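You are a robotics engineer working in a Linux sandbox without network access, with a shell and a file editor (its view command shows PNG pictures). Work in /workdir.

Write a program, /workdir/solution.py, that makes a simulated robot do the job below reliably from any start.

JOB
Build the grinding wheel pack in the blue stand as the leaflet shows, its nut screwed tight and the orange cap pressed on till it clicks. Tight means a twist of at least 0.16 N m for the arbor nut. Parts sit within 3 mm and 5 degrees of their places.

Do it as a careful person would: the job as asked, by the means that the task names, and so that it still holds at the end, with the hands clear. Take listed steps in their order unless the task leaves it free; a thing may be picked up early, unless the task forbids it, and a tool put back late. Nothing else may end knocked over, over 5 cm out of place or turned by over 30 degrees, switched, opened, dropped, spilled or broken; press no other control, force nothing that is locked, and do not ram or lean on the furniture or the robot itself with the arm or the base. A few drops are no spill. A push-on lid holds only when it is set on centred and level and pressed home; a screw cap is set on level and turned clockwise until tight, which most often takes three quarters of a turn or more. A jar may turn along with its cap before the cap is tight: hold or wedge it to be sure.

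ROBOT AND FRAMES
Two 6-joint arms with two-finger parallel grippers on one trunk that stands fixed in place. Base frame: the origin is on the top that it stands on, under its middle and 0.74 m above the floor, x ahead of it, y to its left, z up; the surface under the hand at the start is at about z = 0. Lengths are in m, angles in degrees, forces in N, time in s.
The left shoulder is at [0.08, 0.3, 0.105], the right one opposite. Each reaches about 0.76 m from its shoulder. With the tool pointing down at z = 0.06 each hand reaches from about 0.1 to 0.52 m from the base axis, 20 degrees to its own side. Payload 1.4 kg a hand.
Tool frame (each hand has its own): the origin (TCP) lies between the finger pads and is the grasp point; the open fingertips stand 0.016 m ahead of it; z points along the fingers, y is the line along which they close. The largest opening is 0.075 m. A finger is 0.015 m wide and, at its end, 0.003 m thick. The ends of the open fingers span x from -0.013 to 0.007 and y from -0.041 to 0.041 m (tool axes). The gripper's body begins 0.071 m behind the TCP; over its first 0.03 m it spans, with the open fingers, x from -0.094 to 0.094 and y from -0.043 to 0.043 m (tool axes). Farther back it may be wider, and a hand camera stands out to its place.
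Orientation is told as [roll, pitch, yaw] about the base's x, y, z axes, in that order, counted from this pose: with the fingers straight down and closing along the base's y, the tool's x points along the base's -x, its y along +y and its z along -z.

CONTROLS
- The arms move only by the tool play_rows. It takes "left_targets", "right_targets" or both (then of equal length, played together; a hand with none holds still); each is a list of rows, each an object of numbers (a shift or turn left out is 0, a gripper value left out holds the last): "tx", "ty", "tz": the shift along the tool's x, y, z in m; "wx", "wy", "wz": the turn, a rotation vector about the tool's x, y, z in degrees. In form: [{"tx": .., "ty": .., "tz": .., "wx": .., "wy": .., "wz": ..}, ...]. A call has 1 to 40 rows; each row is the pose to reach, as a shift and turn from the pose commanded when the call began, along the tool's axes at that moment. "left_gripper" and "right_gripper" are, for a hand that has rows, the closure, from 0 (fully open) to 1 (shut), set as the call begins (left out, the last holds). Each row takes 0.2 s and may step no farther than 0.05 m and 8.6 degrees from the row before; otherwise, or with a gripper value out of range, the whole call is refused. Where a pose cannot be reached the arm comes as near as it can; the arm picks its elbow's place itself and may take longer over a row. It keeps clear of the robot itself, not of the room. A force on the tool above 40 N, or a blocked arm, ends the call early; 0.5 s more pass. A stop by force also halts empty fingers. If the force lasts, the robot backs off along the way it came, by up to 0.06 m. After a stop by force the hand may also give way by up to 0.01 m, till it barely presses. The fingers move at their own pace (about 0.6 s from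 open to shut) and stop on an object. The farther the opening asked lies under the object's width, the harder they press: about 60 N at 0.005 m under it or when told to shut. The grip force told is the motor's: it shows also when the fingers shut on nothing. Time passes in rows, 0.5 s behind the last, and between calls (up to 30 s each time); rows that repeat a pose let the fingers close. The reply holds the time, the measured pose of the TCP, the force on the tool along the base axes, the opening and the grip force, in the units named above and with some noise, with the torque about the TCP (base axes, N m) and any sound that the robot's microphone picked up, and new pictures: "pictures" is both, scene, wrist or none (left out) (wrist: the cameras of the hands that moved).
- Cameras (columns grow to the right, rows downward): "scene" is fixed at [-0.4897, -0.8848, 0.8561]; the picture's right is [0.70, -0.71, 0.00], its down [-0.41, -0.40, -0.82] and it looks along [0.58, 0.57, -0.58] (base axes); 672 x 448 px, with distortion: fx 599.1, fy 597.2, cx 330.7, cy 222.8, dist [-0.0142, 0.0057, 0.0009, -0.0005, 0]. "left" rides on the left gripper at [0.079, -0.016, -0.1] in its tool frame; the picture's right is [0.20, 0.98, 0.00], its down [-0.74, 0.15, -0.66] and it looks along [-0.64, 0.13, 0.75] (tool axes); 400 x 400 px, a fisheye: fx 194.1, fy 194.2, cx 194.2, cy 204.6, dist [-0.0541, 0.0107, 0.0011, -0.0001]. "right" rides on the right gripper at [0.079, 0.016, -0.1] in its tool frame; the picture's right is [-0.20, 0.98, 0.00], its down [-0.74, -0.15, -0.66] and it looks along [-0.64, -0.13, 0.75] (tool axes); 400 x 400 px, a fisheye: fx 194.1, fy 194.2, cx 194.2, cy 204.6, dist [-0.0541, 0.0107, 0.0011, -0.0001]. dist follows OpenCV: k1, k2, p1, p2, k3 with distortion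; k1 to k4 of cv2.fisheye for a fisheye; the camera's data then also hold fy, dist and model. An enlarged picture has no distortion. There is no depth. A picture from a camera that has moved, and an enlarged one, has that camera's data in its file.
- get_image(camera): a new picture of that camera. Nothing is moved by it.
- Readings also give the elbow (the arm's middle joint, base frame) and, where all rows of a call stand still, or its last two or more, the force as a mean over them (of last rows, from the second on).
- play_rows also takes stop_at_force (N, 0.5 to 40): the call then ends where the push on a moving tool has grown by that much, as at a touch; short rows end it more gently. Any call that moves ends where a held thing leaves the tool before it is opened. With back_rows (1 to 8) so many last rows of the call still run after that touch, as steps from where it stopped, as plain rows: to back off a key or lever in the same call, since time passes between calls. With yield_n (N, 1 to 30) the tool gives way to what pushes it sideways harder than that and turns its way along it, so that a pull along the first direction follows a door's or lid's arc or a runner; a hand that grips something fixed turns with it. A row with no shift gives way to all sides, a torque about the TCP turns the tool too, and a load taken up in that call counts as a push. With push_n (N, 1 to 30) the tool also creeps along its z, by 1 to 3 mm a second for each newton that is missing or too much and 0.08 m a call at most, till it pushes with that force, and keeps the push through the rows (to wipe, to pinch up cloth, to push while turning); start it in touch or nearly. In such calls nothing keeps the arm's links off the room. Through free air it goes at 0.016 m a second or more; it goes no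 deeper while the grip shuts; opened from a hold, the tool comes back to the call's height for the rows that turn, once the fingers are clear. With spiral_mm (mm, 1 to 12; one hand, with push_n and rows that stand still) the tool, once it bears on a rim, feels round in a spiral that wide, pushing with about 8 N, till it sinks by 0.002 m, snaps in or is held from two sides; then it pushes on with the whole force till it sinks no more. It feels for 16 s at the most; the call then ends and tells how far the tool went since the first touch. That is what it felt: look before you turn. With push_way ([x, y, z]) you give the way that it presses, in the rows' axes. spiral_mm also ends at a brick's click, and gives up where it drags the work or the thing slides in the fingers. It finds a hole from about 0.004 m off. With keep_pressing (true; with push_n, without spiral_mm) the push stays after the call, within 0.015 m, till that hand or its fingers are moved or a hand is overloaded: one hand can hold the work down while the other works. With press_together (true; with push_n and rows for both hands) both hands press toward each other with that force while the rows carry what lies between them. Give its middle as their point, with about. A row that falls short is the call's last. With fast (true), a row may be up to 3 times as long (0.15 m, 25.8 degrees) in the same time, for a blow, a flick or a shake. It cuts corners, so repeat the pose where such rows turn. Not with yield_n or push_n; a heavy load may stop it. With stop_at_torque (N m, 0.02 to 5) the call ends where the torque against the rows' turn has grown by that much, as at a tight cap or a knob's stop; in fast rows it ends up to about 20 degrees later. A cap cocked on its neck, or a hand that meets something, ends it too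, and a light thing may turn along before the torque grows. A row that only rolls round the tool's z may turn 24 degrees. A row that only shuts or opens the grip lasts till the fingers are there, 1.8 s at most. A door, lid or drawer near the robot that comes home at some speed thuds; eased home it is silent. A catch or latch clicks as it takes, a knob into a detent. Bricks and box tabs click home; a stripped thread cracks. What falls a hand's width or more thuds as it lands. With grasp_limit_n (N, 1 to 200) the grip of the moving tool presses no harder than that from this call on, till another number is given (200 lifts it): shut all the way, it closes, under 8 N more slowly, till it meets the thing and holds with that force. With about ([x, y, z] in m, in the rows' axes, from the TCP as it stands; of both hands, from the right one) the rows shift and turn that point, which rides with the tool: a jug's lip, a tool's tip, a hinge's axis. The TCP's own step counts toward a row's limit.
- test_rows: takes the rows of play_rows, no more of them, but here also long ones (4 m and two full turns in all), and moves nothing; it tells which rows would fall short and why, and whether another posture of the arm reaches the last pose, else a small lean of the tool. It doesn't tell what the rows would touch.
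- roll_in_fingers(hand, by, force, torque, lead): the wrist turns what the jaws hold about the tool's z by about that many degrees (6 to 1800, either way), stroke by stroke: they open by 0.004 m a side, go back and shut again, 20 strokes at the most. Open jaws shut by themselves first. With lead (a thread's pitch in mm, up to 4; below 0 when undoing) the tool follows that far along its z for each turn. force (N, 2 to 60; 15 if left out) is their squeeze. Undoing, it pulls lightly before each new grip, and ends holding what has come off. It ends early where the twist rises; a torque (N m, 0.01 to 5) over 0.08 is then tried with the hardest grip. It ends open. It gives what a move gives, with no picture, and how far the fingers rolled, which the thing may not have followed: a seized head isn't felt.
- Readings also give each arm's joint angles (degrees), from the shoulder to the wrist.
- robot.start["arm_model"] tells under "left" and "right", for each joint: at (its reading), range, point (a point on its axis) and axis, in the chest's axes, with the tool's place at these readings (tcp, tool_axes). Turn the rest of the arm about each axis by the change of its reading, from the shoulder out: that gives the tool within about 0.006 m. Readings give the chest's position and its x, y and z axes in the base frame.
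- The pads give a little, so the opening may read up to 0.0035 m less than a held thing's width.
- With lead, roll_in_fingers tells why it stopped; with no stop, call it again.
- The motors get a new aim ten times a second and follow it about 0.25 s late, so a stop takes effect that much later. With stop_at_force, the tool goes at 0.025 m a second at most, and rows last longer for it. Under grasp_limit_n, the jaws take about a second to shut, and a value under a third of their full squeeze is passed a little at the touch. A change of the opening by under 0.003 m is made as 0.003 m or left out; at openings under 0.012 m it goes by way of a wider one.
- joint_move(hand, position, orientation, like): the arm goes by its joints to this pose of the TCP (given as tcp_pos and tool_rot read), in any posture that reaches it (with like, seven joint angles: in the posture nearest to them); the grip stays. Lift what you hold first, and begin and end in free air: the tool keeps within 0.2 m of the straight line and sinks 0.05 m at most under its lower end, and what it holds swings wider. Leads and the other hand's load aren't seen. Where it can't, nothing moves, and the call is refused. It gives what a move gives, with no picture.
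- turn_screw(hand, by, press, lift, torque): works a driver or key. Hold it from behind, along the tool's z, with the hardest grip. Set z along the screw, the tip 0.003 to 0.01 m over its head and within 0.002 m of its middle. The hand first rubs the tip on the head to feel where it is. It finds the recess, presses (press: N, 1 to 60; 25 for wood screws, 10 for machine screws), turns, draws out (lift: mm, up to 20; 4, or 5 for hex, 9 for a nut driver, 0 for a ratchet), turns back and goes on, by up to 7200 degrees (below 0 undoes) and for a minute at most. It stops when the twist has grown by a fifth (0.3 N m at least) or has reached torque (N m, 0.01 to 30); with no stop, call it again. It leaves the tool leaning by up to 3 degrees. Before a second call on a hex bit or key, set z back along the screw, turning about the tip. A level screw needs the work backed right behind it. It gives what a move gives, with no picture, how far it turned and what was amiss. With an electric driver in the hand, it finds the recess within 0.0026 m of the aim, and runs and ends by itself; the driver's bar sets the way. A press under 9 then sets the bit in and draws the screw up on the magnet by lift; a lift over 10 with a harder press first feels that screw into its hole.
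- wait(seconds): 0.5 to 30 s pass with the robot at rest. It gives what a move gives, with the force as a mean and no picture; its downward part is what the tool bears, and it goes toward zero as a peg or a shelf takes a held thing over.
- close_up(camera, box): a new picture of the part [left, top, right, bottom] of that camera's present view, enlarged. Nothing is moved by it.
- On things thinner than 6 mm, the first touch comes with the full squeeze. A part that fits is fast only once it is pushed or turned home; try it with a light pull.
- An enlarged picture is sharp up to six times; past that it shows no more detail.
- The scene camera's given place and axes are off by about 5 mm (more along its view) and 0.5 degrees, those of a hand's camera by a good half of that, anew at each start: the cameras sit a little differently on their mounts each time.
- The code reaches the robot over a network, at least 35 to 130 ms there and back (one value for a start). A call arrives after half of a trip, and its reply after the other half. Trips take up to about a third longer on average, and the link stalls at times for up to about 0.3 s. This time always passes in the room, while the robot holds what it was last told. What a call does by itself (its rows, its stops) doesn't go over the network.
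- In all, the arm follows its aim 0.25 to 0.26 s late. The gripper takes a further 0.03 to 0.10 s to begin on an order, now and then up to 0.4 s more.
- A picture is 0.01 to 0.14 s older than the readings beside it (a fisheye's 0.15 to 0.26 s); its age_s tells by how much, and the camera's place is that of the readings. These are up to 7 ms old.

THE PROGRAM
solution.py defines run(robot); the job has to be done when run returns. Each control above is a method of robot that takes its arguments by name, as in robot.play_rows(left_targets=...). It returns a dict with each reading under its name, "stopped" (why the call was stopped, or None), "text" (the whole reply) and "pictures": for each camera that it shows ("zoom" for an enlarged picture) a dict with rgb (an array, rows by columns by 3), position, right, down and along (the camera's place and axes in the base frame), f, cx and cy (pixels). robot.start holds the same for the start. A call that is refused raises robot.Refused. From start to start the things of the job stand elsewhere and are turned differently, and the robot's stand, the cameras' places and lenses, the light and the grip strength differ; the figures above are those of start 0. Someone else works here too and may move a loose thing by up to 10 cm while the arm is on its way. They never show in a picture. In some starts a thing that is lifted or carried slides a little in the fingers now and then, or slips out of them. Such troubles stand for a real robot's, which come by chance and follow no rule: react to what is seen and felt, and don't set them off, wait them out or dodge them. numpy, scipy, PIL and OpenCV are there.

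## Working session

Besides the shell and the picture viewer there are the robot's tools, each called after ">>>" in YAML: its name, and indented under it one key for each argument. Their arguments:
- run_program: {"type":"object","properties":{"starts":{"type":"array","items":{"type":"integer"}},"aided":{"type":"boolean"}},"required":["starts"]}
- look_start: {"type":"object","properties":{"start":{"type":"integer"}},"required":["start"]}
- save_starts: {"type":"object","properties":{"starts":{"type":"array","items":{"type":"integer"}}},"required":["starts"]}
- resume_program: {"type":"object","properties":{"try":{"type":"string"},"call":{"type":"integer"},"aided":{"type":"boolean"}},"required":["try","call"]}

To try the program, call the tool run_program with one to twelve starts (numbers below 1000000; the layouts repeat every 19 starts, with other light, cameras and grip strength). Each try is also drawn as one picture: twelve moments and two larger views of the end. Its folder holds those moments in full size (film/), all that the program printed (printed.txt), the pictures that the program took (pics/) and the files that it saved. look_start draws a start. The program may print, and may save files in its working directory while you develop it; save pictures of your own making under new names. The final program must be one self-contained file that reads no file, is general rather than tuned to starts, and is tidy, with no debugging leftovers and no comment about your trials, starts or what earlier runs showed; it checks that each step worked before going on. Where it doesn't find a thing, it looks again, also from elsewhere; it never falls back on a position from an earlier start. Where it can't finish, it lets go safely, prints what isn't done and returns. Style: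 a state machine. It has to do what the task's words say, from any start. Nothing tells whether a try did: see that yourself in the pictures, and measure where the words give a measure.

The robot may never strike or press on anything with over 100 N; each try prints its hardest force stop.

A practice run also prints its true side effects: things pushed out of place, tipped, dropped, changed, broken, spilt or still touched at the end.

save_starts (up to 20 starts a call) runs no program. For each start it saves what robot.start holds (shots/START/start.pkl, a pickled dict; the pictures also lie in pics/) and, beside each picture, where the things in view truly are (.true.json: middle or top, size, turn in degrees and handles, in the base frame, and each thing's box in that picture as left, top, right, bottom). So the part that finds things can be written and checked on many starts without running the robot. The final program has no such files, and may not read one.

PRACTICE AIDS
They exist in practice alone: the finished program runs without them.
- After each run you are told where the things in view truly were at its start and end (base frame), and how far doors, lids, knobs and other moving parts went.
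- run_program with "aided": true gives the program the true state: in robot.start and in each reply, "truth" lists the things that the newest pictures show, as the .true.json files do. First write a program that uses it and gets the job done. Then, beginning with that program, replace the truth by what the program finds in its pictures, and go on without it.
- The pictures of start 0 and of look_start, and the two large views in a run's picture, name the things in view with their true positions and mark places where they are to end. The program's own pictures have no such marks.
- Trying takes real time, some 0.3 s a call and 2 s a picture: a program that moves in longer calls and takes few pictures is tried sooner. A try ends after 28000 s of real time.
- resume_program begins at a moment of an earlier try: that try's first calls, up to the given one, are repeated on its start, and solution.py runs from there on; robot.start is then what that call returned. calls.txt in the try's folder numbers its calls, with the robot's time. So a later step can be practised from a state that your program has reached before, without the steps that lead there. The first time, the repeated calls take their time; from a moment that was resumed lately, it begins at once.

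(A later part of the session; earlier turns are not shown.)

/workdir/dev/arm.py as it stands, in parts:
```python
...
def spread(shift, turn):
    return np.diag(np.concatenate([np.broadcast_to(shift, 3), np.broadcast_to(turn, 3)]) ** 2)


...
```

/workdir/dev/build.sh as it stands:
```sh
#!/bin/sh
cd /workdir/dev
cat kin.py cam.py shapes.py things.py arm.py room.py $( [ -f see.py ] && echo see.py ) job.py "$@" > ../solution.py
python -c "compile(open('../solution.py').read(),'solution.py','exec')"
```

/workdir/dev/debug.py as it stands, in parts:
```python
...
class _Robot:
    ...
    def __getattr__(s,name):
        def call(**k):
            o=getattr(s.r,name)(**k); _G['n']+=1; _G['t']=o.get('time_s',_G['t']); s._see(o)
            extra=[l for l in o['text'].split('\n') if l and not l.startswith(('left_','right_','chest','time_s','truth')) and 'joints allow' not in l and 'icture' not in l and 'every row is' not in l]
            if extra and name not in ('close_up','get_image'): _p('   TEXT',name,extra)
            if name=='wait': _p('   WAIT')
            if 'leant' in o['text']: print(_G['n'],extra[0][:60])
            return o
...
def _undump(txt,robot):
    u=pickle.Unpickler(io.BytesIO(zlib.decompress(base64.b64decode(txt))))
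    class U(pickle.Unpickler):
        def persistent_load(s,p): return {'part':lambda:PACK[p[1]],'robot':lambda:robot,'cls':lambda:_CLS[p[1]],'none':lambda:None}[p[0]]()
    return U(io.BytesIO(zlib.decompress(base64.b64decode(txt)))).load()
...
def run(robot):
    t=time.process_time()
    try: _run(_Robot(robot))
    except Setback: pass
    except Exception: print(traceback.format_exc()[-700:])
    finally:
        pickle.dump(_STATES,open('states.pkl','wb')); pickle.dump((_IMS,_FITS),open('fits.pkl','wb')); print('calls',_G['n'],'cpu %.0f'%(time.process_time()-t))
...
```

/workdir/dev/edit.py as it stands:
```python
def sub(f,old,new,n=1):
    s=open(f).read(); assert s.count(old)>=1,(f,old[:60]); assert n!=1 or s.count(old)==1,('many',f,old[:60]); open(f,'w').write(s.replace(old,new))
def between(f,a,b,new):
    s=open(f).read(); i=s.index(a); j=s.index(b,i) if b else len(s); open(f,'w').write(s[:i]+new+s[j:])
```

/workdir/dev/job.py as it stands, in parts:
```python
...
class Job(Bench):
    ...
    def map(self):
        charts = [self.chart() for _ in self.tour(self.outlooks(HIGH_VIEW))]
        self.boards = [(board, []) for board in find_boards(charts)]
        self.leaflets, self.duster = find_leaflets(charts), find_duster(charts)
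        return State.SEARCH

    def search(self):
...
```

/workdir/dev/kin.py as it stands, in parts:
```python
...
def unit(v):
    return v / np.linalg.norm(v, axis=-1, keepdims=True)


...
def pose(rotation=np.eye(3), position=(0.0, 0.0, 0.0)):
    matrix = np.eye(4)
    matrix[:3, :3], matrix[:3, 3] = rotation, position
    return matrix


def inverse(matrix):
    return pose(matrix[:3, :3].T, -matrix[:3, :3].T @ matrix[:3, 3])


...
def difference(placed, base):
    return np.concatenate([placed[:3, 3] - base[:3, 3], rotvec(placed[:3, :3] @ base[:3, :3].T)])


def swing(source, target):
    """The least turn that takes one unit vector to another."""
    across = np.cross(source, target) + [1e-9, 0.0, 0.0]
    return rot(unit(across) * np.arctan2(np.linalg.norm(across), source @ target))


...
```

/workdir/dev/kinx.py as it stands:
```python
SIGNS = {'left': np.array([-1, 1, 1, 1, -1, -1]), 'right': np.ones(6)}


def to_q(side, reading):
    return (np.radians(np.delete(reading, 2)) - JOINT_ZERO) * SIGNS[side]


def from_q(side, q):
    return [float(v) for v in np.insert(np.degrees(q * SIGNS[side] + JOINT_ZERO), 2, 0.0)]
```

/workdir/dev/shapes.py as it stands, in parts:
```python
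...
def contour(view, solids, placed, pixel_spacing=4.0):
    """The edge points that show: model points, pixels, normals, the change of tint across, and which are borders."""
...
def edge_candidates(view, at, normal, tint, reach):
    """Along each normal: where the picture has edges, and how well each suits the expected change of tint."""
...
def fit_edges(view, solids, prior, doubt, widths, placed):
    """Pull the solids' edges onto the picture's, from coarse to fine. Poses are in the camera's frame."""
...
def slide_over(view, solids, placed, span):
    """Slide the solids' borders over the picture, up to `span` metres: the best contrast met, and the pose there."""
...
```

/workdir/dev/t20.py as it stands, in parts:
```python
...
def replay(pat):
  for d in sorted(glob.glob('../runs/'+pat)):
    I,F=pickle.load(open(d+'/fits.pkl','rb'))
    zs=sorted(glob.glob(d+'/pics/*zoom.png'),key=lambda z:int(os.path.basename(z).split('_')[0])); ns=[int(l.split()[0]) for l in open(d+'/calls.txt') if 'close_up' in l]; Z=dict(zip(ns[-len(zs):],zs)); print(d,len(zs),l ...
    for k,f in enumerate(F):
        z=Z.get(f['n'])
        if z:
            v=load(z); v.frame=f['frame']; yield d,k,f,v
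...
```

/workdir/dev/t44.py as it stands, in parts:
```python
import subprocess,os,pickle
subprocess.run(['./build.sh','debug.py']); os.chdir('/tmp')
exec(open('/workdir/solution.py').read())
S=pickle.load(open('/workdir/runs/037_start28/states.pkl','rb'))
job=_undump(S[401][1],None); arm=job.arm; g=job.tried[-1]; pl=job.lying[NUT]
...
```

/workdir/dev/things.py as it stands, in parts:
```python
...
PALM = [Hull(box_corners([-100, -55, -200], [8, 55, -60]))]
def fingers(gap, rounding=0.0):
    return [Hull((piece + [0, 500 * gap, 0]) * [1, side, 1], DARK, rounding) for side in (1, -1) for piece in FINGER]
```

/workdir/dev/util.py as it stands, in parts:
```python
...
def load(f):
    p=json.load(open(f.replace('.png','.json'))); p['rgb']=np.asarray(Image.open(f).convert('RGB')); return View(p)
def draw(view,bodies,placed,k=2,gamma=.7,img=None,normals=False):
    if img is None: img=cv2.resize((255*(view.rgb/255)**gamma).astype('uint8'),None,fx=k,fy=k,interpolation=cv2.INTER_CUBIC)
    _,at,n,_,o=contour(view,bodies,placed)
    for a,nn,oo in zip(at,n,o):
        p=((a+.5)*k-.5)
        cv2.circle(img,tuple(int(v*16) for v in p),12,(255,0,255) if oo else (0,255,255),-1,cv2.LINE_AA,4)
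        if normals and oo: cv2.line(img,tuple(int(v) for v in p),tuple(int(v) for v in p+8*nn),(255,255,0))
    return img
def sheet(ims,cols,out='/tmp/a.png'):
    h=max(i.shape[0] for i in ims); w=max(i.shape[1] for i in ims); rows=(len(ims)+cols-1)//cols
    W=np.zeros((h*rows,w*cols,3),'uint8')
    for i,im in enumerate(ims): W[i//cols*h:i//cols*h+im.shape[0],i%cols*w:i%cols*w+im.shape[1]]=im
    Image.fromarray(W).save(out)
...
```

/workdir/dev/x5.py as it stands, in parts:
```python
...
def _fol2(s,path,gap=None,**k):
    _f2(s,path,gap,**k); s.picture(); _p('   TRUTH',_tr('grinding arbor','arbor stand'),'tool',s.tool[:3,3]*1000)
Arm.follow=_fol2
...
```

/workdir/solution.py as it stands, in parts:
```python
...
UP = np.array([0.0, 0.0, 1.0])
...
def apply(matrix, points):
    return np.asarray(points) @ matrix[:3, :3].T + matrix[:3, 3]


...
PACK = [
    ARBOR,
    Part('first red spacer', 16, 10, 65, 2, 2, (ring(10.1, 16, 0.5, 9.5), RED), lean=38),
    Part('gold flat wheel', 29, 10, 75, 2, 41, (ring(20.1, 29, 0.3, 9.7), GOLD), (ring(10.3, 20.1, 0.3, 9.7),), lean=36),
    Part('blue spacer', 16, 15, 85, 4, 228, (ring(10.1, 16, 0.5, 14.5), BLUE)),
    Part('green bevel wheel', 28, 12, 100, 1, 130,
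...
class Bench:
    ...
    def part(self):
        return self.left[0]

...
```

View /tmp/a.png

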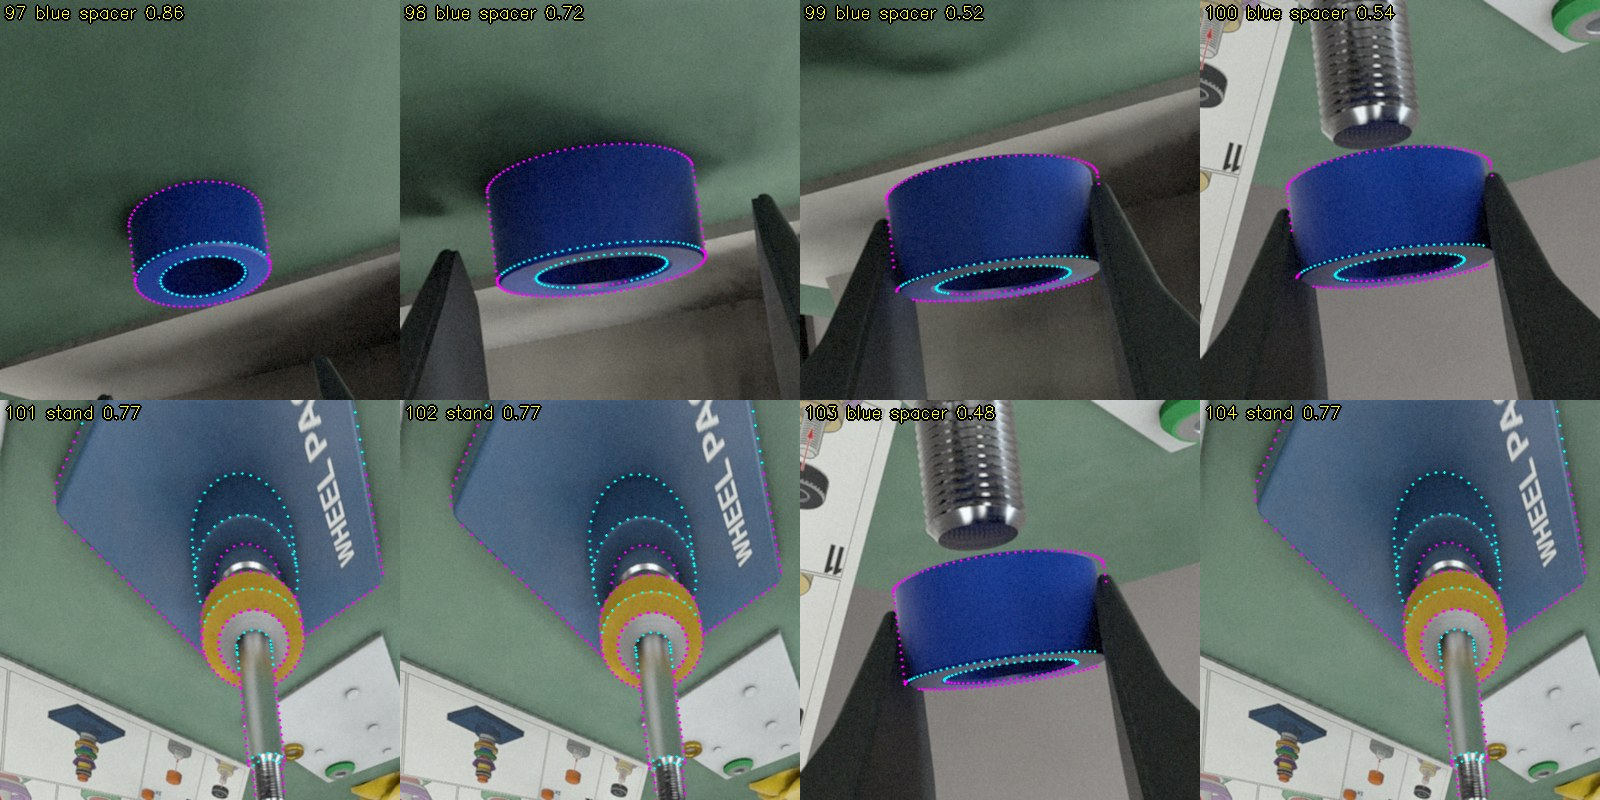

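```bash
cd /workdir/dev; cat ../fits.py; cat util.py | head -40 | cut -c1-200; python - <<'E'
import glob,re,numpy as np,pickle
np.set_printoptions(precision=0,suppress=True,linewidth=220)
R={}
for f in sorted(glob.glob('../runs/03[479]_*/log.txt')):
    F=pickle.load(open(f.replace('log.txt','fits.pkl'),'rb'))[1]
    pre=None;g=False
    for l in open(f):
        if '==' in l: pre=None;g=False
        if 'grip (0.0,)' in l: g=True
        m=re.search(r'fit#(\d+) (.*) m (\S+) .*vs truth \[([^\]]*)\]',l)
        if m:
            e=np.array(m.group(4).split(),float); k=int(m.group(1))
            if g and pre is not None:
                s=F[k]['fit'][0][:3,3]-F[k]['frame'][:3,3]; s/=np.linalg.norm(s)
                R.setdefault(m.group(2),{}).setdefault(f[8:11]=='039',[]).append((e-pre)@s)
            pre=e
for k,v in R.items(): print(k,np.sort(v[False]),np.sort(v[True]))
E
```

```text
import sys,pickle,cv2,numpy as np,glob
d=sorted(glob.glob(f'/workdir/runs/{sys.argv[1]}'))[-1]; I,F=pickle.load(open(d+'/fits.pkl','rb'))
idx=[]
for a in sys.argv[2:]:
    if '-' in a: x,y=a.split('-'); idx+=range(int(x),min(int(y)+1,len(I)))
    else: idx.append(int(a))
n=len(idx); cols=min(n,4) if n<=12 else 6 if n<=30 else 8; s=400 if n<=12 else 300 if n<=30 else 230
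W=np.zeros((s*((n+cols-1)//cols),s*cols,3),'uint8')
for k,i in enumerate(idx): W[k//cols*s:k//cols*s+s,k%cols*s:k%cols*s+s]=cv2.resize(cv2.imdecode(I[i],1),(s,s),interpolation=cv2.INTER_AREA)
cv2.imwrite('/tmp/a.png',W); print(d,len(I))
import sys, pickle, json, glob, os
_d=os.path.dirname(os.path.abspath(__file__))
for f in ('kin.py','cam.py','shapes.py','things.py','arm.py','room.py','see.py','kinx.py'): exec(compile(open(_d+'/'+f).read(),f,'exec'))
np.set_printoptions(precision=2, suppress=True, linewidth=200)
from PIL import Image
def load(f):
    p=json.load(open(f.replace('.png','.json'))); p['rgb']=np.asarray(Image.open(f).convert('RGB')); return View(p)
def draw(view,bodies,placed,k=2,gamma=.7,img=None,normals=False):
    if img is None: img=cv2.resize((255*(view.rgb/255)**gamma).astype('uint8'),None,fx=k,fy=k,interpolation=cv2.INTER_CUBIC)
    _,at,n,_,o=contour(view,bodies,placed)
    for a,nn,oo in zip(at,n,o):
        p=((a+.5)*k-.5)
        cv2.circle(img,tuple(int(v*16) for v in p),12,(255,0,255) if oo else (0,255,255),-1,cv2.LINE_AA,4)
        if normals and oo: cv2.line(img,tuple(int(v) for v in p),tuple(int(v) for v in p+8*nn),(255,255,0))
    return img
def sheet(ims,cols,out='/tmp/a.png'):
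    h=max(i.shape[0] for i in ims); w=max(i.shape[1] for i in ims); rows=(len(ims)+cols-1)//cols
    W=np.zeros((h*rows,w*cols,3),'uint8')
    for i,im in enumerate(ims): W[i//cols*h:i//cols*h+im.shape[0],i%cols*w:i%cols*w+im.shape[1]]=im
    Image.fromarray(W).save(out)
def views(pat):
    for d in sorted(glob.glob(_d+'/../runs/'+pat)):
        V,T=pickle.load(open(d+'/views.pkl','rb')); out=[]
        for e in V:
            v=View.__new__(View); v.__dict__.update(e['d']); v.rgb=cv2.imdecode(e['png'],1); v.tone=cv2.GaussianBlur(v.rgb.astype(np.float32),(0,0),.9)
            v.covers=[(fingers(e['gap'],1.0)+PALM,inverse(e['mount']))] if e['side']!='scene' else []; v.tag=e['tag']; v.side=e['side']; out.append(v)
        yield d.split('start')[-1],out,T
arbor [-2. -2. -2. -1. -0. -0. -0.  0.  0.  0.  0.  0.  1.  1.  1.  1.  1.  2.] [-3. -1. -0.  0.  0.  0.  1.  1.  1.  1.  1.  1.]
first red spacer [-3. -2. -2. -2. -2. -2. -1. -1. -1. -1. -1. -1. -1. -0. -0.  0.  0.  1.] [-2. -2. -1. -1. -1. -1. -1. -0. -0. -0. -0.  1.]
gold flat wheel [-2. -2. -1. -1. -1. -1. -1. -1. -1. -1. -0. -0. -0. -0.  0.  0.  0.  1.] [-1. -1. -1. -1. -1. -1. -1. -0. -0.  0.  0.  1.]
blue spacer [-2. -2. -2. -1. -1. -1. -1. -1. -1. -1. -0. -0. -0. -0.  0.  0.  0.  1.  1.] [-6. -1. -1. -0. -0. -0. -0. -0. -0.  0.  0.  1.]
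green bevel wheel [-1. -1. -1. -1. -1. -0. -0.  0.  0.  0.  0.  0.  0.  1.  1.  1.  1.  1.] [-1. -1. -0. -0.  0.  0.  0.  0.  0.  0.  1.]
second red spacer [-2. -2. -2. -1. -1. -1. -1. -1. -1. -1. -1. -1. -0. -0. -0. -0. -0. -0.  0.] [-1. -1. -1. -1. -0. -0. -0. -0. -0.  0.  0.]
purple cup wheel [-3. -2. -2. -2. -1. -1. -1. -1. -1. -0. -0. -0. -0. -0. -0.  0.  0.  0.  1.] [-2. -2. -2. -1. -1. -1. -1. -1. -0.  0.  1.]
yellow spacer [-3. -2. -1. -1. -1. -1. -1. -1. -1. -0. -0.  0.  0.  0.  0.  1.  1.  1.] [-2. -1. -1. -0. -0.  0.  0.  0.  0.  1.  1.]
brass washer [-1. -1. -1. -1. -1. -0. -0. -0. -0. -0.  0.  0.  0.  0.  1.  1.  1.  3.] [-1. -1. -0. -0. -0. -0.  0.  1.  1.  1.]
arbor nut [-1. -1. -1. -1. -0. -0. -0. -0. -0. -0.  0.  0.  0.  0.  0.  0.  0.  0.  1.  1.  1.] [-7. -2. -1. -1. -1. -1. -0. -0. -0. -0.  0.  1.]
orange cap [-1. -1. -1. -0. -0. -0. -0. -0. -0.  0.  0.  0.  0.  0.  0.  0.  0.  0.  1.  1.  1.  1.  1.  1.] [-1. -0.  0.  0.  0.  0.  0.  1.  1.  1.  1.]
```

```bash
cd /workdir/dev; nproc; cat > t45.py <<'E'
# dataset of held-part fits
import subprocess,os,pickle,glob,re,json
subprocess.run(['./build.sh','debug.py']); os.chdir('/tmp')
exec(open('/workdir/solution.py').read())
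D=[]
for d in sorted(glob.glob('/workdir/runs/03[479]_*')+glob.glob('/workdir/runs/04[0-9]_*')):
    try: F=pickle.load(open(d+'/fits.pkl','rb'))[1]; S=pickle.load(open(d+'/states.pkl','rb'))
    except Exception: continue
    if min(S)>0: continue
    job=_undump(S[max(S)][1],None); mounts={a.side[0]:a.mount for a in job.arms}
    zs=sorted(glob.glob(d+'/pics/*_zoom.png'),key=lambda f:int(os.path.basename(f).split('_')[0]))
    ns=[int(l.split()[0]) for l in open(d+'/calls.txt') if l.strip().endswith('close_up')]
    if len(ns)!=len(zs): print(d,len(ns),len(zs)); continue
    pic=dict(zip(ns,zs)); lay=int(d.split('start')[1])%19
    T=[t for f in glob.glob(f'/workdir/shots/{lay}/pics/*scene*.true.json') for t in (lambda j:j if isinstance(j,list) else j['things'])(json.load(open(f))) if t['name']=='arbor stand']
    pre=None;g=False;st=''
    for l in open(d+'/log.txt'):
        m=re.search(r'== (\w+)',l)
        if m: pre=None;g=False;st=m.group(1);pend=None
        m=re.search(r' move (.) ',l)
        if m: side=m.group(1)
        m=re.search(r'grip \(.*gap (\S+)',l)
        if m: gap=float(m.group(1))/1000
        if 'grip (0.0,)' in l: g=True
        m=re.search(r'fit#(\d+) (.*) m (\S+) .*vs truth \[([^\]]*)\] tilt (\d+)',l)
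        if m:
            e=np.array(m.group(4).split(),float)/1000; k=int(m.group(1)); f=F[k]; part=[p for p in PACK if p.name==f['name']][0]
            truth=apply(f['fit'][0],UP*part.height/2)-e
            row=dict(run=d[14:],k=k,part=PACK.index(part),pic=pic.get(f['n']),frame=f['frame'],guess=f['guess'],doubt=f['doubt'],gap=gap if st!='search' else .075,mount=mounts[side],st=st,tilt=int(m.group(5)))
            if g and pre is not None: D.append(dict(row,want=truth+pre))
            if st in('align','thread'): pend=dict(row,want=truth)
            pre=e
        m=re.search(r'fit#(\d+) stand',l)
        if m and st in('align','thread') and pend and T:
            ax=F[int(m.group(1))]['fit'][0]; h=pend['want'][2]
            pend['want']=pend['want']+apply(ax,UP*h)-[*T[0]['centre'][:2],h]; D.append(pend); pend=None
pickle.dump(D,open('/tmp/held.pkl','wb')); print(len(D),collections.Counter(r['st'] for r in D))
E
python t45.py
```

```text
2
700 Counter({'align': 337, 'pick': 335, 'thread': 28})
```

```bash
cd /workdir/dev; cat > t46.py <<'E'
from util import *
import multiprocessing as mp
cv2.setNumThreads(1)
D=pickle.load(open('/tmp/held.pkl','rb'))
def allmatch(view,solids,placed):
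    points,at,normal,tint,border=contour(view,solids,placed,3.0)
    if not len(at): return 0
    w,s=edge_candidates(view,at,normal,tint,6); return (s*np.exp(-w**2/2)).max(1).mean()
def one(r):
    view=load(r['pic']); view.frame=r['frame']; part=PACK[r['part']]; out=[]
    axes,iv=np.kron(np.eye(2),view.frame[:3,:3]),inverse(view.frame); g=iv@r['guess']; C=axes.T@r['doubt']@axes; W=(10,6,3,1.5,1)
    for rounding in (1.0,2.5):
        view.covers=[(fingers(r['gap'],rounding)+PALM,inverse(r['mount']))]
        s=slide_over(view,part.solids,g,3*np.sqrt(r['doubt'][0,0]))[1]
        for a in ((W,s),(W[-3:],s),(W[-3:],g)):
            f=fit_edges(view,part.solids,g,C,*a); c=apply(f.placed,UP*part.height/2); e=c-apply(iv,r['want']); d=difference(f.placed,g)
            out.append([f.match,allmatch(view,part.solids,f.placed),d@np.linalg.solve(C,d),1000*e@unit(c),1000*np.linalg.norm(e-(e@unit(c))*unit(c)),np.degrees(np.arccos((view.frame@f.placed)[2,2]))-r['tilt']])
    return out
with mp.Pool(2) as p: R=np.array(p.map(one,D))
pickle.dump(R,open('/tmp/heldR.pkl','wb'))
E
time OMP_NUM_THREADS=1 python t46.py; cat > t47.py <<'E'
import pickle,numpy as np
np.set_printoptions(precision=2,suppress=True,linewidth=220)
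D=pickle.load(open('/tmp/held.pkl','rb')); R=pickle.load(open('/tmp/heldR.pkl','rb'))
ok=np.array([not(r['run']=='039_start37' and r['k']>99) for r in D]); D=[r for r,o in zip(D,ok) if o]; R=R[ok]
def rep(name,i):
    e=R[np.arange(len(R)),i]; print(name,'depth mean %.2f sd %.2f n>2.5 %d n>4 %d | lat>2.5 %d | tilt>2: %d'%(e[:,3].mean(),e[:,3].std(),(abs(e[:,3])>2.5).sum(),(abs(e[:,3])>4).sum(),(e[:,4]>2.5).sum(),(abs(e[:,5])>2).sum())); return e
for o in (0,3):
    for k in range(3): rep('cand%d'%(o+k),np.full(len(R),o+k))
    X=R[:,o:o+3]
    rep('match',o+X[...,0].argmax(1)); rep('all',o+X[...,1].argmax(1))
    for w in (.02,.05): e=rep('all-prior%s'%w,o+(X[...,1]-w*X[...,2]).argmax(1))
    for st in ('pick','align'): print(st,np.array([[f(e[[r['part']==p and r['st']==st for r in D],3]) for p in range(11)] for f in (np.mean,np.std)]))
for r,x in zip(D,R):
    if np.ptp(x[:3,3])>2.5: print(r['run'],r['k'],r['part'],r['st'],x[:3,0],x[:3,1],x[:,3])
E
python t47.py
```

```text
cand0 depth mean -0.34 sd 1.03 n>2.5 14 n>4 1 | lat>2.5 20 | tilt>2: 33
cand1 depth mean -0.38 sd 1.04 n>2.5 14 n>4 2 | lat>2.5 16 | tilt>2: 14
cand2 depth mean -0.33 sd 1.12 n>2.5 17 n>4 3 | lat>2.5 21 | tilt>2: 20
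match depth mean -0.37 sd 1.02 n>2.5 12 n>4 2 | lat>2.5 17 | tilt>2: 12
all depth mean -0.37 sd 1.02 n>2.5 12 n>4 2 | lat>2.5 17 | tilt>2: 11
all-prior0.02 depth mean -0.37 sd 1.02 n>2.5 12 n>4 2 | lat>2.5 17 | tilt>2: 11
all-prior0.05 depth mean -0.35 sd 0.99 n>2.5 10 n>4 1 | lat>2.5 17 | tilt>2: 11
pick [[ 0.31 -0.82 -0.49 -0.64  0.04 -0.5  -0.74 -0.3   0.02 -0.14  0.23]
 [ 1.01  0.7   0.61  1.2   0.56  0.57  0.9   0.89  0.85  0.68  0.57]]
align [[ 0.3  -1.17 -0.26 -0.94 -0.19 -0.95 -0.91 -0.92 -0.68 -0.43  1.74]
 [ 1.27  0.6   0.53  0.79  0.66  0.55  0.85  0.54  0.75  0.82  0.59]]
cand3 depth mean -0.39 sd 1.06 n>2.5 17 n>4 1 | lat>2.5 14 | tilt>2: 31
cand4 depth mean -0.41 sd 1.08 n>2.5 18 n>4 3 | lat>2.5 16 | tilt>2: 14
cand5 depth mean -0.37 sd 1.16 n>2.5 20 n>4 4 | lat>2.5 19 | tilt>2: 22
match depth mean -0.40 sd 1.03 n>2.5 14 n>4 1 | lat>2.5 15 | tilt>2: 13
all depth mean -0.40 sd 1.03 n>2.5 14 n>4 1 | lat>2.5 15 | tilt>2: 13
all-prior0.02 depth mean -0.40 sd 1.03 n>2.5 14 n>4 1 | lat>2.5 15 | tilt>2: 13
all-prior0.05 depth mean -0.38 sd 1.03 n>2.5 12 n>4 1 | lat>2.5 15 | tilt>2: 12
pick [[ 0.35 -0.99 -0.55 -0.74  0.05 -0.61 -0.77 -0.34 -0.02 -0.14  0.29]
 [ 0.91  0.71  0.61  1.21  0.56  0.57  0.9   0.89  0.86  0.7   0.59]]
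align [[ 0.39 -1.31 -0.31 -1.04 -0.18 -1.02 -0.93 -0.95 -0.79 -0.49  1.85]
 [ 1.33  0.61  0.54  0.8   0.66  0.56  0.85  0.54  0.78  0.95  0.61]]
034_start0 81 1 pick [0.4  0.89 0.89] [0.43 0.64 0.64] [-2.97 -0.27 -0.27 -2.64 -0.42 -0.42]
034_start1 91 3 pick [0.93 0.93 0.18] [0.72 0.72 0.19] [0.24 0.24 4.03 0.1  0.1  4.76]
034_start4 122 5 pick [0.44 0.89 0.89] [0.48 0.7  0.7 ] [-2.25  0.93  0.94 -2.54  0.9   0.89]
034_start5 71 0 pick [0.73 0.73 0.57] [0.68 0.68 0.47] [-0.9  -0.9   2.57 -0.85 -0.85  1.98]
034_start6 82 0 pick [0.67 0.72 0.47] [0.69 0.68 0.42] [-2.65 -3.05  0.99 -2.97 -2.99  0.9 ]
037_start12 74 0 pick [0.71 0.52 0.52] [0.65 0.44 0.44] [-2.59  0.89  0.89 -2.54  1.    1.  ]
037_start13 72 0 pick [0.47 0.51 0.72] [0.47 0.44 0.65] [ 1.37 -2.71 -1.42 -0.02 -3.41 -1.24]
037_start14 135 9 pick [0.67 0.67 0.24] [0.6  0.6  0.21] [0.14 0.14 3.96 0.01 0.   2.69]
037_start17 93 1 pick [0.87 0.87 0.18] [0.57 0.57 0.17] [0.23 0.24 3.47 0.03 0.04 2.95]
037_start24 87 1 pick [0.86 0.86 0.15] [0.67 0.67 0.17] [-1.17 -1.17  3.74 -1.33 -1.33  4.02]
039_start22 101 3 pick [0.45 0.92 0.59] [0.42 0.69 0.43] [ 0.94 -0.27  2.46  0.91 -0.35  2.74]
039_start28 79 0 align [0.5  0.67 0.67] [0.5 0.6 0.6] [3.27 0.   0.05 0.08 0.09 0.14]
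039_start28 153 9 pick [0.39 0.51 0.34] [0.33 0.45 0.3 ] [ 0.55 -7.18 -6.77  0.32 -5.95 -7.1 ]
039_start31 84 1 pick [0.87 0.87 0.09] [0.63 0.63 0.13] [ -1.38  -1.37 -10.22  -1.49  -1.51 -10.15]
039_start32 93 3 pick [0.43 0.59 0.72] [0.42 0.45 0.61] [ 0.89  2.47 -0.35  0.5   2.7  -0.49]
039_start34 156 9 align [0.64 0.54 0.64] [0.53 0.43 0.53] [-0.03 -3.97 -0.02 -0.   -4.48  0.01]
039_start37 99 3 pick [0.51 0.52 0.47] [0.52 0.52 0.35] [-5.95 -5.95  0.21 -6.04 -6.04  1.13]
039_start39 143 9 pick [0.8  0.81 0.15] [0.65 0.65 0.14] [-0.33 -0.29  3.35 -0.2  -0.13  3.49]
real	0m54.479s
user	1m45.792s
sys	0m1.230s
```

```bash
cd /workdir/dev; python - <<'E'
from edit import *
sub('t46.py',"""    for rounding in (1.0,2.5):
        view.covers=[(fingers(r['gap'],rounding)+PALM,inverse(r['mount']))]""","""    for rounding in (0,1):
        view.covers=[(fingers(r['gap'],1.0)+PALM,inverse(r['mount']))]
        h=r['mount']@g; mid=pose(position=UP*max(part.pinch,part.height/2)); h=h@mid
        if not rounding: dy=h[1,3]
        h=pose(swing(h[:3,2],unit(h[:3,2]*[1,0,1]))@h[:3,:3],h[:3,3]*[1,0,1])@inverse(mid); g=inverse(r['mount'])@h""")
sub('t46.py',"""        for a in ((W,s),(W[-3:],s),(W[-3:],g)):
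            f=fit_edges(view,part.solids,g,C,*a);""","""        if not rounding: FS=[]
        else: b=max(FS,key=lambda f:f.match).placed
        for a in ((W,s),(W[-3:],s),(W[-3:],g)) if not rounding else [(W[-3:],pose(b[:3,:3],b[:3,3]*k)) for k in (1,.97,1.03)]:
            f=fit_edges(view,part.solids,g,C,*a); FS.append(f);""")
E
OMP_NUM_THREADS=1 python t46.py; python t47.py | grep -v "^03"; python - <<'E'
exec(open('t47.py').read().split('def rep')[0])
for r,x in zip(D,R):
    if x[3:,0].max()>x[:3,0].max()+.04 or abs(x[3+x[3:,0].argmax(),3])>3: print(r['run'],r['k'],r['part'],r['st'],x[:,0],x[:,3])
E
```

```text
cand0 depth mean -0.35 sd 1.04 n>2.5 14 n>4 2 | lat>2.5 20 | tilt>2: 29
cand1 depth mean -0.38 sd 1.03 n>2.5 11 n>4 3 | lat>2.5 16 | tilt>2: 12
cand2 depth mean -0.33 sd 1.05 n>2.5 14 n>4 2 | lat>2.5 19 | tilt>2: 15
match depth mean -0.36 sd 0.99 n>2.5 9 n>4 1 | lat>2.5 17 | tilt>2: 8
all depth mean -0.37 sd 1.01 n>2.5 11 n>4 2 | lat>2.5 18 | tilt>2: 8
all-prior0.02 depth mean -0.36 sd 0.99 n>2.5 10 n>4 1 | lat>2.5 18 | tilt>2: 8
all-prior0.05 depth mean -0.35 sd 0.99 n>2.5 8 n>4 1 | lat>2.5 18 | tilt>2: 9
pick [[ 0.18 -0.82 -0.49 -0.64  0.04 -0.5  -0.74 -0.3   0.02 -0.12  0.23]
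 [ 1.01  0.7   0.61  1.2   0.56  0.57  0.9   0.89  0.85  0.69  0.57]]
align [[ 0.25 -1.17 -0.26 -0.94 -0.19 -0.95 -0.91 -0.92 -0.67 -0.42  1.74]
 [ 1.32  0.6   0.53  0.79  0.66  0.55  0.85  0.54  0.76  0.82  0.59]]
cand3 depth mean -0.37 sd 0.99 n>2.5 11 n>4 1 | lat>2.5 17 | tilt>2: 7
cand4 depth mean -0.37 sd 0.99 n>2.5 11 n>4 1 | lat>2.5 17 | tilt>2: 8
cand5 depth mean -0.33 sd 1.04 n>2.5 14 n>4 1 | lat>2.5 20 | tilt>2: 8
match depth mean -0.37 sd 0.99 n>2.5 11 n>4 1 | lat>2.5 17 | tilt>2: 7
all depth mean -0.36 sd 0.99 n>2.5 11 n>4 1 | lat>2.5 17 | tilt>2: 7
all-prior0.02 depth mean -0.36 sd 0.99 n>2.5 10 n>4 1 | lat>2.5 18 | tilt>2: 7
all-prior0.05 depth mean -0.35 sd 0.98 n>2.5 9 n>4 1 | lat>2.5 20 | tilt>2: 5
pick [[ 0.2  -0.82 -0.49 -0.64  0.04 -0.5  -0.74 -0.3   0.03 -0.13  0.23]
 [ 0.89  0.7   0.61  1.18  0.56  0.57  0.9   0.89  0.86  0.67  0.57]]
align [[ 0.26 -1.17 -0.26 -0.94 -0.19 -0.94 -0.91 -0.92 -0.67 -0.47  1.74]
 [ 1.32  0.6   0.54  0.79  0.66  0.55  0.85  0.54  0.75  0.93  0.59]]
034_start6 82 0 pick [0.72 0.72 0.48 0.72 0.72 0.68] [-3.02 -2.98  1.24 -3.03 -3.01 -1.22]
037_start17 150 9 align [0.69 0.69 0.64 0.64 0.64 0.64] [-1.7  -1.69 -3.04 -3.03 -3.02 -3.02]
037_start17 159 10 align [0.73 0.73 0.73 0.73 0.73 0.74] [3.02 3.02 3.02 3.02 3.02 3.02]
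039_start37 99 3 pick [0.52 0.52 0.47 0.53 0.52 0.52] [-5.95 -5.95  0.13 -5.82 -6.01 -5.94]
```

```bash
cd /workdir/dev; cat > t48.py <<'E'
from util import *
D=pickle.load(open('/tmp/held.pkl','rb')); r=[r for r in D if r['run']=='039_start37' and r['k']==99][0]
view=load(r['pic']); view.frame=r['frame']; part=PACK[r['part']]; iv=inverse(view.frame)
view.covers=[(fingers(r['gap'],1.0)+PALM,inverse(r['mount']))]
axes=np.kron(np.eye(2),view.frame[:3,:3]); g=iv@pose(position=r['want']-UP*part.height/2)
f=fit_edges(view,part.solids,g,axes.T@spread(.0005,.01)@axes,(1.5,1),g); print(f.match,difference(f.placed,g)*1000)
a=cv2.resize((255*(view.rgb/255)**.5).astype('uint8'),None,fx=2,fy=2,interpolation=cv2.INTER_CUBIC)
sheet([a[200:700],draw(view,part.solids,f.placed,gamma=.5)[200:700]],2)
E
python t48.py
```

```text
0.08399890629724335 [ 0.25  0.23 -0.   -2.    2.23 15.78]
```

View /tmp/a.png

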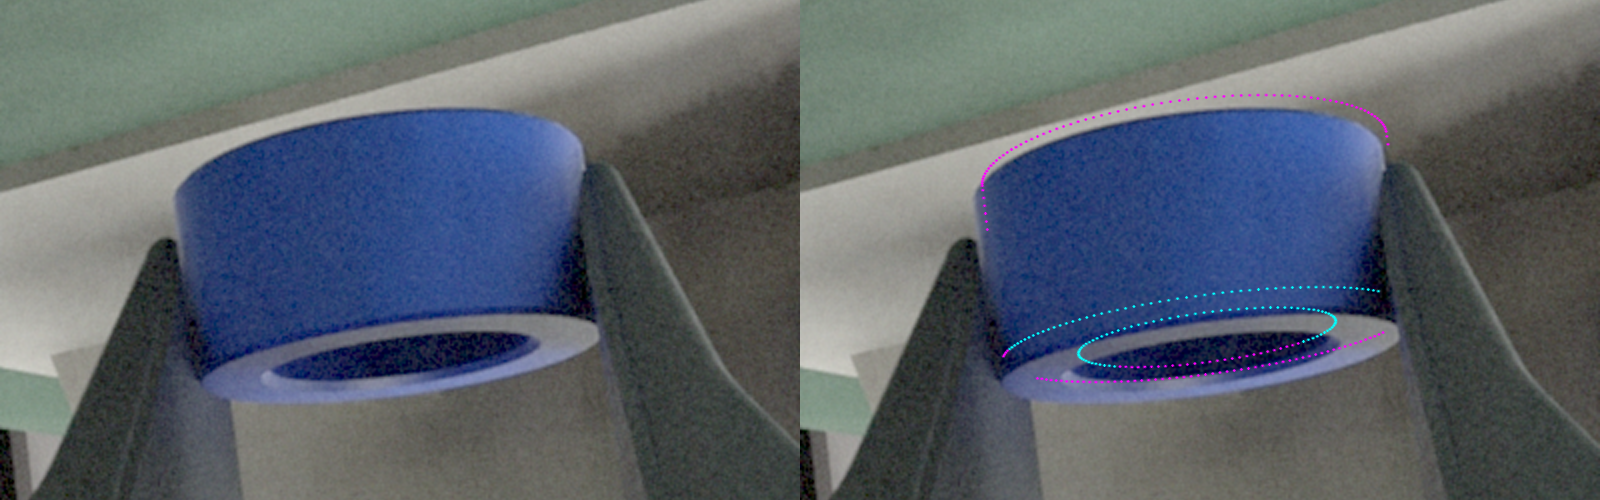

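```bash
cd /workdir; for s in 22 24 36; do grep -v "colour\|note" runs/039_start$s/log.txt | grep -m1 -B9 "SETBACK" | cut -c1-190; echo; done;  grep -v "colour\|note" runs/039_start33/log.txt | grep -m1 -B11 -A4 "SETBACK" | cut -c1-190
```

```text
[108 187s] == insert arbor
[109 189s]     move r 2 miss [-1.8  0.3  0.1  0.1  0.3  0.3] lead [ 0.4  1.9  0.5 -1.   1.5  0.6] F [ 0.4 -1.  -1.5] T [-0.09, 0.14, 0.06] z 161.8
[110 191s]     move r 1 miss [ 0.8 -0.  -5.2 -0.7  0.2 -0.1] lead [-0.4  1.2 -0.2 -1.3  1.3  0.6] F [-2.3 -5.3 -5.2] T [-0.1, 0.1, 0.07] z 156.5
[111 192s]     move r 1 miss [ 0.1 -0.2 -4.4 -0.5  0.3 -0.1] lead [ 0.  -1.3  0.3 -1.3 -0.2  0.3] F [ 1.4  3.8 -4.5] T [-0.1, 0.03, 0.01] z 157.3
[112 194s]     move r 1 miss [-0.1  0.7 -2.9 -0.2  0.2  0. ] lead [ 0.2 -1.6 -1.5 -0.4 -0.2 -0.4] F [-0.7 -1.5 -8.6] T [-0.07, 0.0, -0.06] z 158.9
[113 194s]   fit#75 stand m 0.87 at [262.1 140.7  -0.2] tilt 0.2 moved [-2.1  0.8 -0.2  0.2  0.   0. ] 
[114 195s]     move r 1 miss [ 0.5  0.5 -2.7 -0.3  0.1 -0. ] lead [ 0.5 -2.  -1.5  1.3 -0.7 -0.6] F [ 0.4  0.6 -8. ] T [0.04, -0.04, -0.03] z 160.0
[115 195s]   fit#76 stand m 0.87 at [262.2 139.7   0.1] tilt 0.3 moved [ 0.1 -0.9  0.1  0.3  0.   0.1] 
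[116 198s]     move r 8 miss [-0.5  0.3 19.2  1.5 -0.9  0.2] lead [-0.1 -0.5  2.5 -2.4 -0.8 -0.4] F [3.7 7.4 5.3] T [-0.24, 0.11, -0.05] z 158.1
[116 198s] !! SETBACK the arbor caught on its way down

[134 212s]     move r 2 miss [ 0.4  0.5 -1.2 -0.1  0.  -0.2] lead [ 0.4  1.3  1.2 -1.1 -1.1 -0.2] F [1.3 1.4 3.9] T [-0.1, 0.03, -0.01] z 209.7
[135 212s]   fit#81 first red spacer m 0.86 at [293.1 124.  191.9] tilt 0.1 moved [-0.2 -0.1  0.1  0.1  0.1 -0. ] | vs truth [ 3.1 -6.   1.9] tilt 1
[136 212s]   fit#82 stand m 0.77 at [292.2 124.8   1.2] tilt 0.3 moved [-0.6  1.2  1.2  0.2  0.3  0.1] 
[136 212s] == slide first red spacer
[137 214s]     move r 1 miss [ 0.6  0.7 -3.5 -0.5  0.2  0.2] lead [-0.5 -2.   1.4 -1.3 -1.1 -0.6] F [3.8 8.5 4.8] T [-0.13, 0.02, -0.13] z 200.5
[138 215s]     move r 1 miss [ 0.6  0.  -2.5 -0.3  0.1 -0. ] lead [-0.2 -2.3  1.2 -1.2 -0.7  0.8] F [3.7 8.4 3.4] T [-0.12, -0.02, 0.01] z 201.6
[139 215s]   fit#83 stand m 0.78 at [293.8 123.9   1.4] tilt 0.2 moved [ 1.6 -0.9  1.4  0.1  0.2 -0.2] 
[140 218s]     move r 7 miss [ 0.3 -0.  -3.  -0.2  0.3 -0.2] lead [-0.4 -1.9  1.1 -1.1  0.2  0.6] F [3.4 6.4 4.1] T [-0.06, 0.01, 0.06] z 180.6
[141 220s]     move r 6 miss [-1.4  0.1  9.5  1.1 -0.5 -0. ] lead [ 0.2 -0.6  1.4 -1.1  0.7 -0.8] F [3.1 6.2 6.3] T [-0.11, 0.13, -0.04] z 175.0
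[141 220s] !! SETBACK the first red spacer caught on its way down

[170 292s]     move r 13 miss [ 1.2  2.4  1.2  0.5 -0.4 -0.3] lead [ 0.4  1.2 -1.2  1.7 -1.4 -1. ] F [-1.8 -4.1 -3.8] T [0.03, -0.09, -0.09] z 218.2
[171 294s]     move r 1 miss [ 1.2  0.7 -3.3  0.   0.4  0.1] lead [-0.2 -1.2  0.5 -0.6 -0.8 -0.8] F [2.8 6.3 3.9] T [-0.07, 0.06, -0.1] z 207.8
[172 294s]   fit#95 first red spacer m 0.85 at [288.7  37.8 189.8] tilt 0.7 moved [-0.1 -0.   0.   0.   0.2  0. ] | vs truth [-0.3  4.8  0.8] tilt 1
[173 294s]   fit#96 stand m 0.71 at [288.5  36.8  -0.8] tilt 0.3 moved [ 0.8 -0.4 -0.8  0.2  0.2 -0. ] 
[173 294s] == slide first red spacer
[174 295s]     move r 1 miss [-0.5  0.2 -1.9 -0.3  0.1  0.1] lead [-0.5 -1.4  0.5 -0.9  1.2  0. ] F [1.8 5.  2.1] T [-0.01, 0.08, 0.08] z 200.3
[175 295s]   fit#97 stand m 0.71 at [288.8  36.9  -0.9] tilt 0.3 moved [ 0.2  0.1 -0.9  0.2  0.1  0.1] 
[176 298s]     move r 7 miss [ 0.4  0.7  0.5 -0.1 -0.1 -0. ] lead [-0.5 -1.4  0.9 -1.   1.1  0.5] F [3.2 4.6 3.3] T [-0.02, 0.08, 0.12] z 182.8
[177 301s]     move r 7 miss [ 0.1 -0.1  9.8  0.9 -0.7 -0.1] lead [-0.5 -0.4  1.5 -1.4 -0.9  0.4] F [0.8 3.  5. ] T [-0.14, 0.0, 0.01] z 174.1
[177 301s] !! SETBACK the first red spacer caught on its way down

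[267 445s]    TEXT test_rows ["right hand would fall short: row 8, 10, 12, 14 (row 8: the arm would meet the robot's body; short by 0.013 m and 2.0 degrees; no clear posture reaches the last
[267 445s]   grasp right turn 20 lean 30 lift 0.0 0.0
[267 445s]   grasp right turn 30 lean 30 lift 0.0 0.0
[269 447s]     move r 1 miss [-0.2  1.3  1.8  0.4  0.1  0.1] lead [-0.3  1.4  0.4 -1.2  0.8 -1. ] F [-1.3 -2.2  1. ] T [-0.09, 0.08, -0.02] z 67.9
[270 449s]     move r 5 miss [-0.7 -0.8 -0.1 -0.2 -0.2  0.2] lead [ 0.4  1.5  1.2 -1.5  1.1  0.2] F [ 1.4 -0.5  3.9] T [-0.08, 0.09, 0.07] z 35.0
[271 449s]   fit#120 purple cup wheel m 0.70 at [110.  161.9   6.9] tilt 0.9 moved [-0.5 -0.3  0.1 -0.3  0.  -0. ] | vs truth [-9.9 -0.2  6.4] tilt 0
[272 451s]     move r 1 miss [ 0.4 -0.9 -1.6 -0.2 -0.1  0. ] lead [-0.1  1.4  1.1 -1.5  0.   1.1] F [-0.1 -0.9  2. ] T [-0.1, -0.02, 0.05] z 29.5
[273 452s]     move r 1 miss [-0.2 -0.5 -1.4 -0.2  0.  -0.2] lead [ 0.3  0.2 -0.5 -1.4 -0.8  1. ] F [-0.7 -5.  -1.8] T [-0.07, -0.08, -0.01] z 29.8
[274 454s]     move r 1 miss [0.5 3.9 3.5 0.7 0.  0. ] lead [ 0.  -0.9 -0.8 -0.8 -1.  -0.7] F [-1.1 -2.6 -2.8] T [-0.04, -0.02, -0.1] z 34.7
[275 455s]     move r 1 miss [-1.3 -1.1 -1.7 -0.2  0.2  0.1] lead [ 0.4 -1.7  0.9 -0.2  0.8 -1. ] F [1.4 7.3 1.1] T [-0.08, 0.09, -0.04] z 29.5
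[276 456s]     move r 1 miss [ 2.5  4.1  4.7  0.8 -0.3  0.1] lead [-0.2 -1.8 -0.6  0.9  1.2 -0.7] F [ 0.2  0.2 -3. ] T [0.08, 0.07, -0.03] z 35.9
[276 456s] !! SETBACK something holds the hand back
[276 456s] == recover purple cup wheel
[277 458s]     move r 3 miss [ 0.4 -0.2 -1.5 -0.6  0.1  0. ] lead [-0.1 -2.3 -0.9  0.7  1.2 -0.7] F [ 1.4  3.  -2.7] T [0.03, 0.09, 0.02] z 64.4
[277 458s] == pick purple cup wheel
[277 458s]   grasp right turn 60 lean 30 lift 0.0 0.0
```

```bash
cd /workdir; grep "other m" runs/039_start36/log.txt | tail -10 | cut -c1-150; python fits.py 039_start36 34-42; for d in runs/03[479]_*; do python - $d <<'E'
import sys,pickle,json,glob,numpy as np
d=sys.argv[1]; F=[f for f in pickle.load(open(d+'/fits.pkl','rb'))[1] if f['name']=='other']; g=F[-1]['guess']; F=[f for f in F if (f['guess']==g).all()]
b=max(F,key=lambda f:f['fit'][2]**6*np.linalg.det(f['fit'][1][:2,:2])**.5)
T=[t for f in glob.glob('shots/%d/pics/*.true.json'%(int(d.split('start')[1])%19)) for t in (lambda j:j if isinstance(j,list) else j['things'])(json.load(open(f))) if t['name']=='leaflet'][0]
print(d[5:],np.round((b['fit'][0][:2,3]+.095*b['fit'][0][:2,0]-T['centre'][:2])*1000),'%.2f'%b['fit'][2],end='; ')
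E
done
```

```text
[57 107s]   fit#33 other m 0.53 at [ 312.4 -225.1   -0.9] tilt 0.1 moved [12.4 -7.1 -0.9 -0.   0.1  4.8] 
[57 107s]   fit#34 other m 0.70 at [441.9 143.7   0.5] tilt 0.1 moved [-18.1   5.7   0.5  -0.1  -0.1   7.6] 
[57 107s]   fit#35 other m 0.30 at [449.2 130.5   0.6] tilt 0.1 moved [-10.8  -7.5   0.6   0.   -0.1   3.1] 
[57 107s]   fit#36 other m 0.36 at [438.7 132.1  -1. ] tilt 0.1 moved [-21.3  -5.9  -1.    0.    0.1  -8.8] 
[57 107s]   fit#37 other m 0.44 at [466.3 147.6  -0.7] tilt 0.1 moved [ 6.3  9.6 -0.7 -0.1  0.1  4.7] 
[57 107s]   fit#38 other m 0.00 at [460. 138.  -0.] tilt 0.0 moved [ 0. -0. -0.  0.  0.  0.] 
[57 107s]   fit#39 other m 0.00 at [460. 138.  -0.] tilt 0.0 moved [ 0.  0. -0.  0.  0.  0.] 
[57 107s]   fit#40 other m 0.40 at [458.6 142.7  -1.8] tilt 0.1 moved [-1.4  4.7 -1.8  0.   0.1 -1.1] 
[57 107s]   fit#41 other m 0.39 at [452.1 142.9  -0.1] tilt 0.0 moved [-7.9  4.9 -0.1  0.   0.   2.5] 
[57 107s]   fit#42 other m 0.43 at [459.4 148.1   0.6] tilt 0.1 moved [-0.6 10.1  0.6 -0.  -0.   0.2] 
/workdir/runs/039_start36 135
034_start0 [ 3. 11.] 0.87; 034_start1 [ -3. -11.] 0.94; 034_start10 [-12.  -3.] 0.84; 034_start11 [ 13. -11.] 0.84; 034_start2 [-5.  9.] 0.80; 034_start4 [-14.  -6.] 0.78; 034_start5 [  4. -13.] 0.80; 034_start6 [-6.  5.] 0.78; 034_start7 [ 1. 72.] 0.64; 034_start8 [14. -7.] 0.84; 037_start12 [-6. -0.] 0.96; 037_start13 [  0. -14.] 0.84; 037_start14 [-8. -3.] 0.83; 037_start17 [-3. 10.] 0.92; 037_start22 [ 2. 12.] 0.87; 037_start24 [  4. -12.] 0.81; 037_start28 [ 5. -1.] 0.85; 037_start30 [ 12. -12.] 0.82; 039_start22 [-1. 12.] 0.87; 039_start24 [  4. -12.] 0.82; 039_start28 [ 4. -2.] 0.82; 039_start31 [-9. -2.] 0.96; 039_start32 [  1. -14.] 0.83; 039_start33 [-10.  -4.] 0.82; 039_start34 [ 4. -7.] 0.96; 039_start35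 [-8.  8.] 0.82; 039_start36 [  2. 105.] 0.70; 039_start37 [-9.  2.] 0.84; 039_start38 [ 3. 13.] 0.88; 039_start39 [  74. -207.] 0.56; 
```

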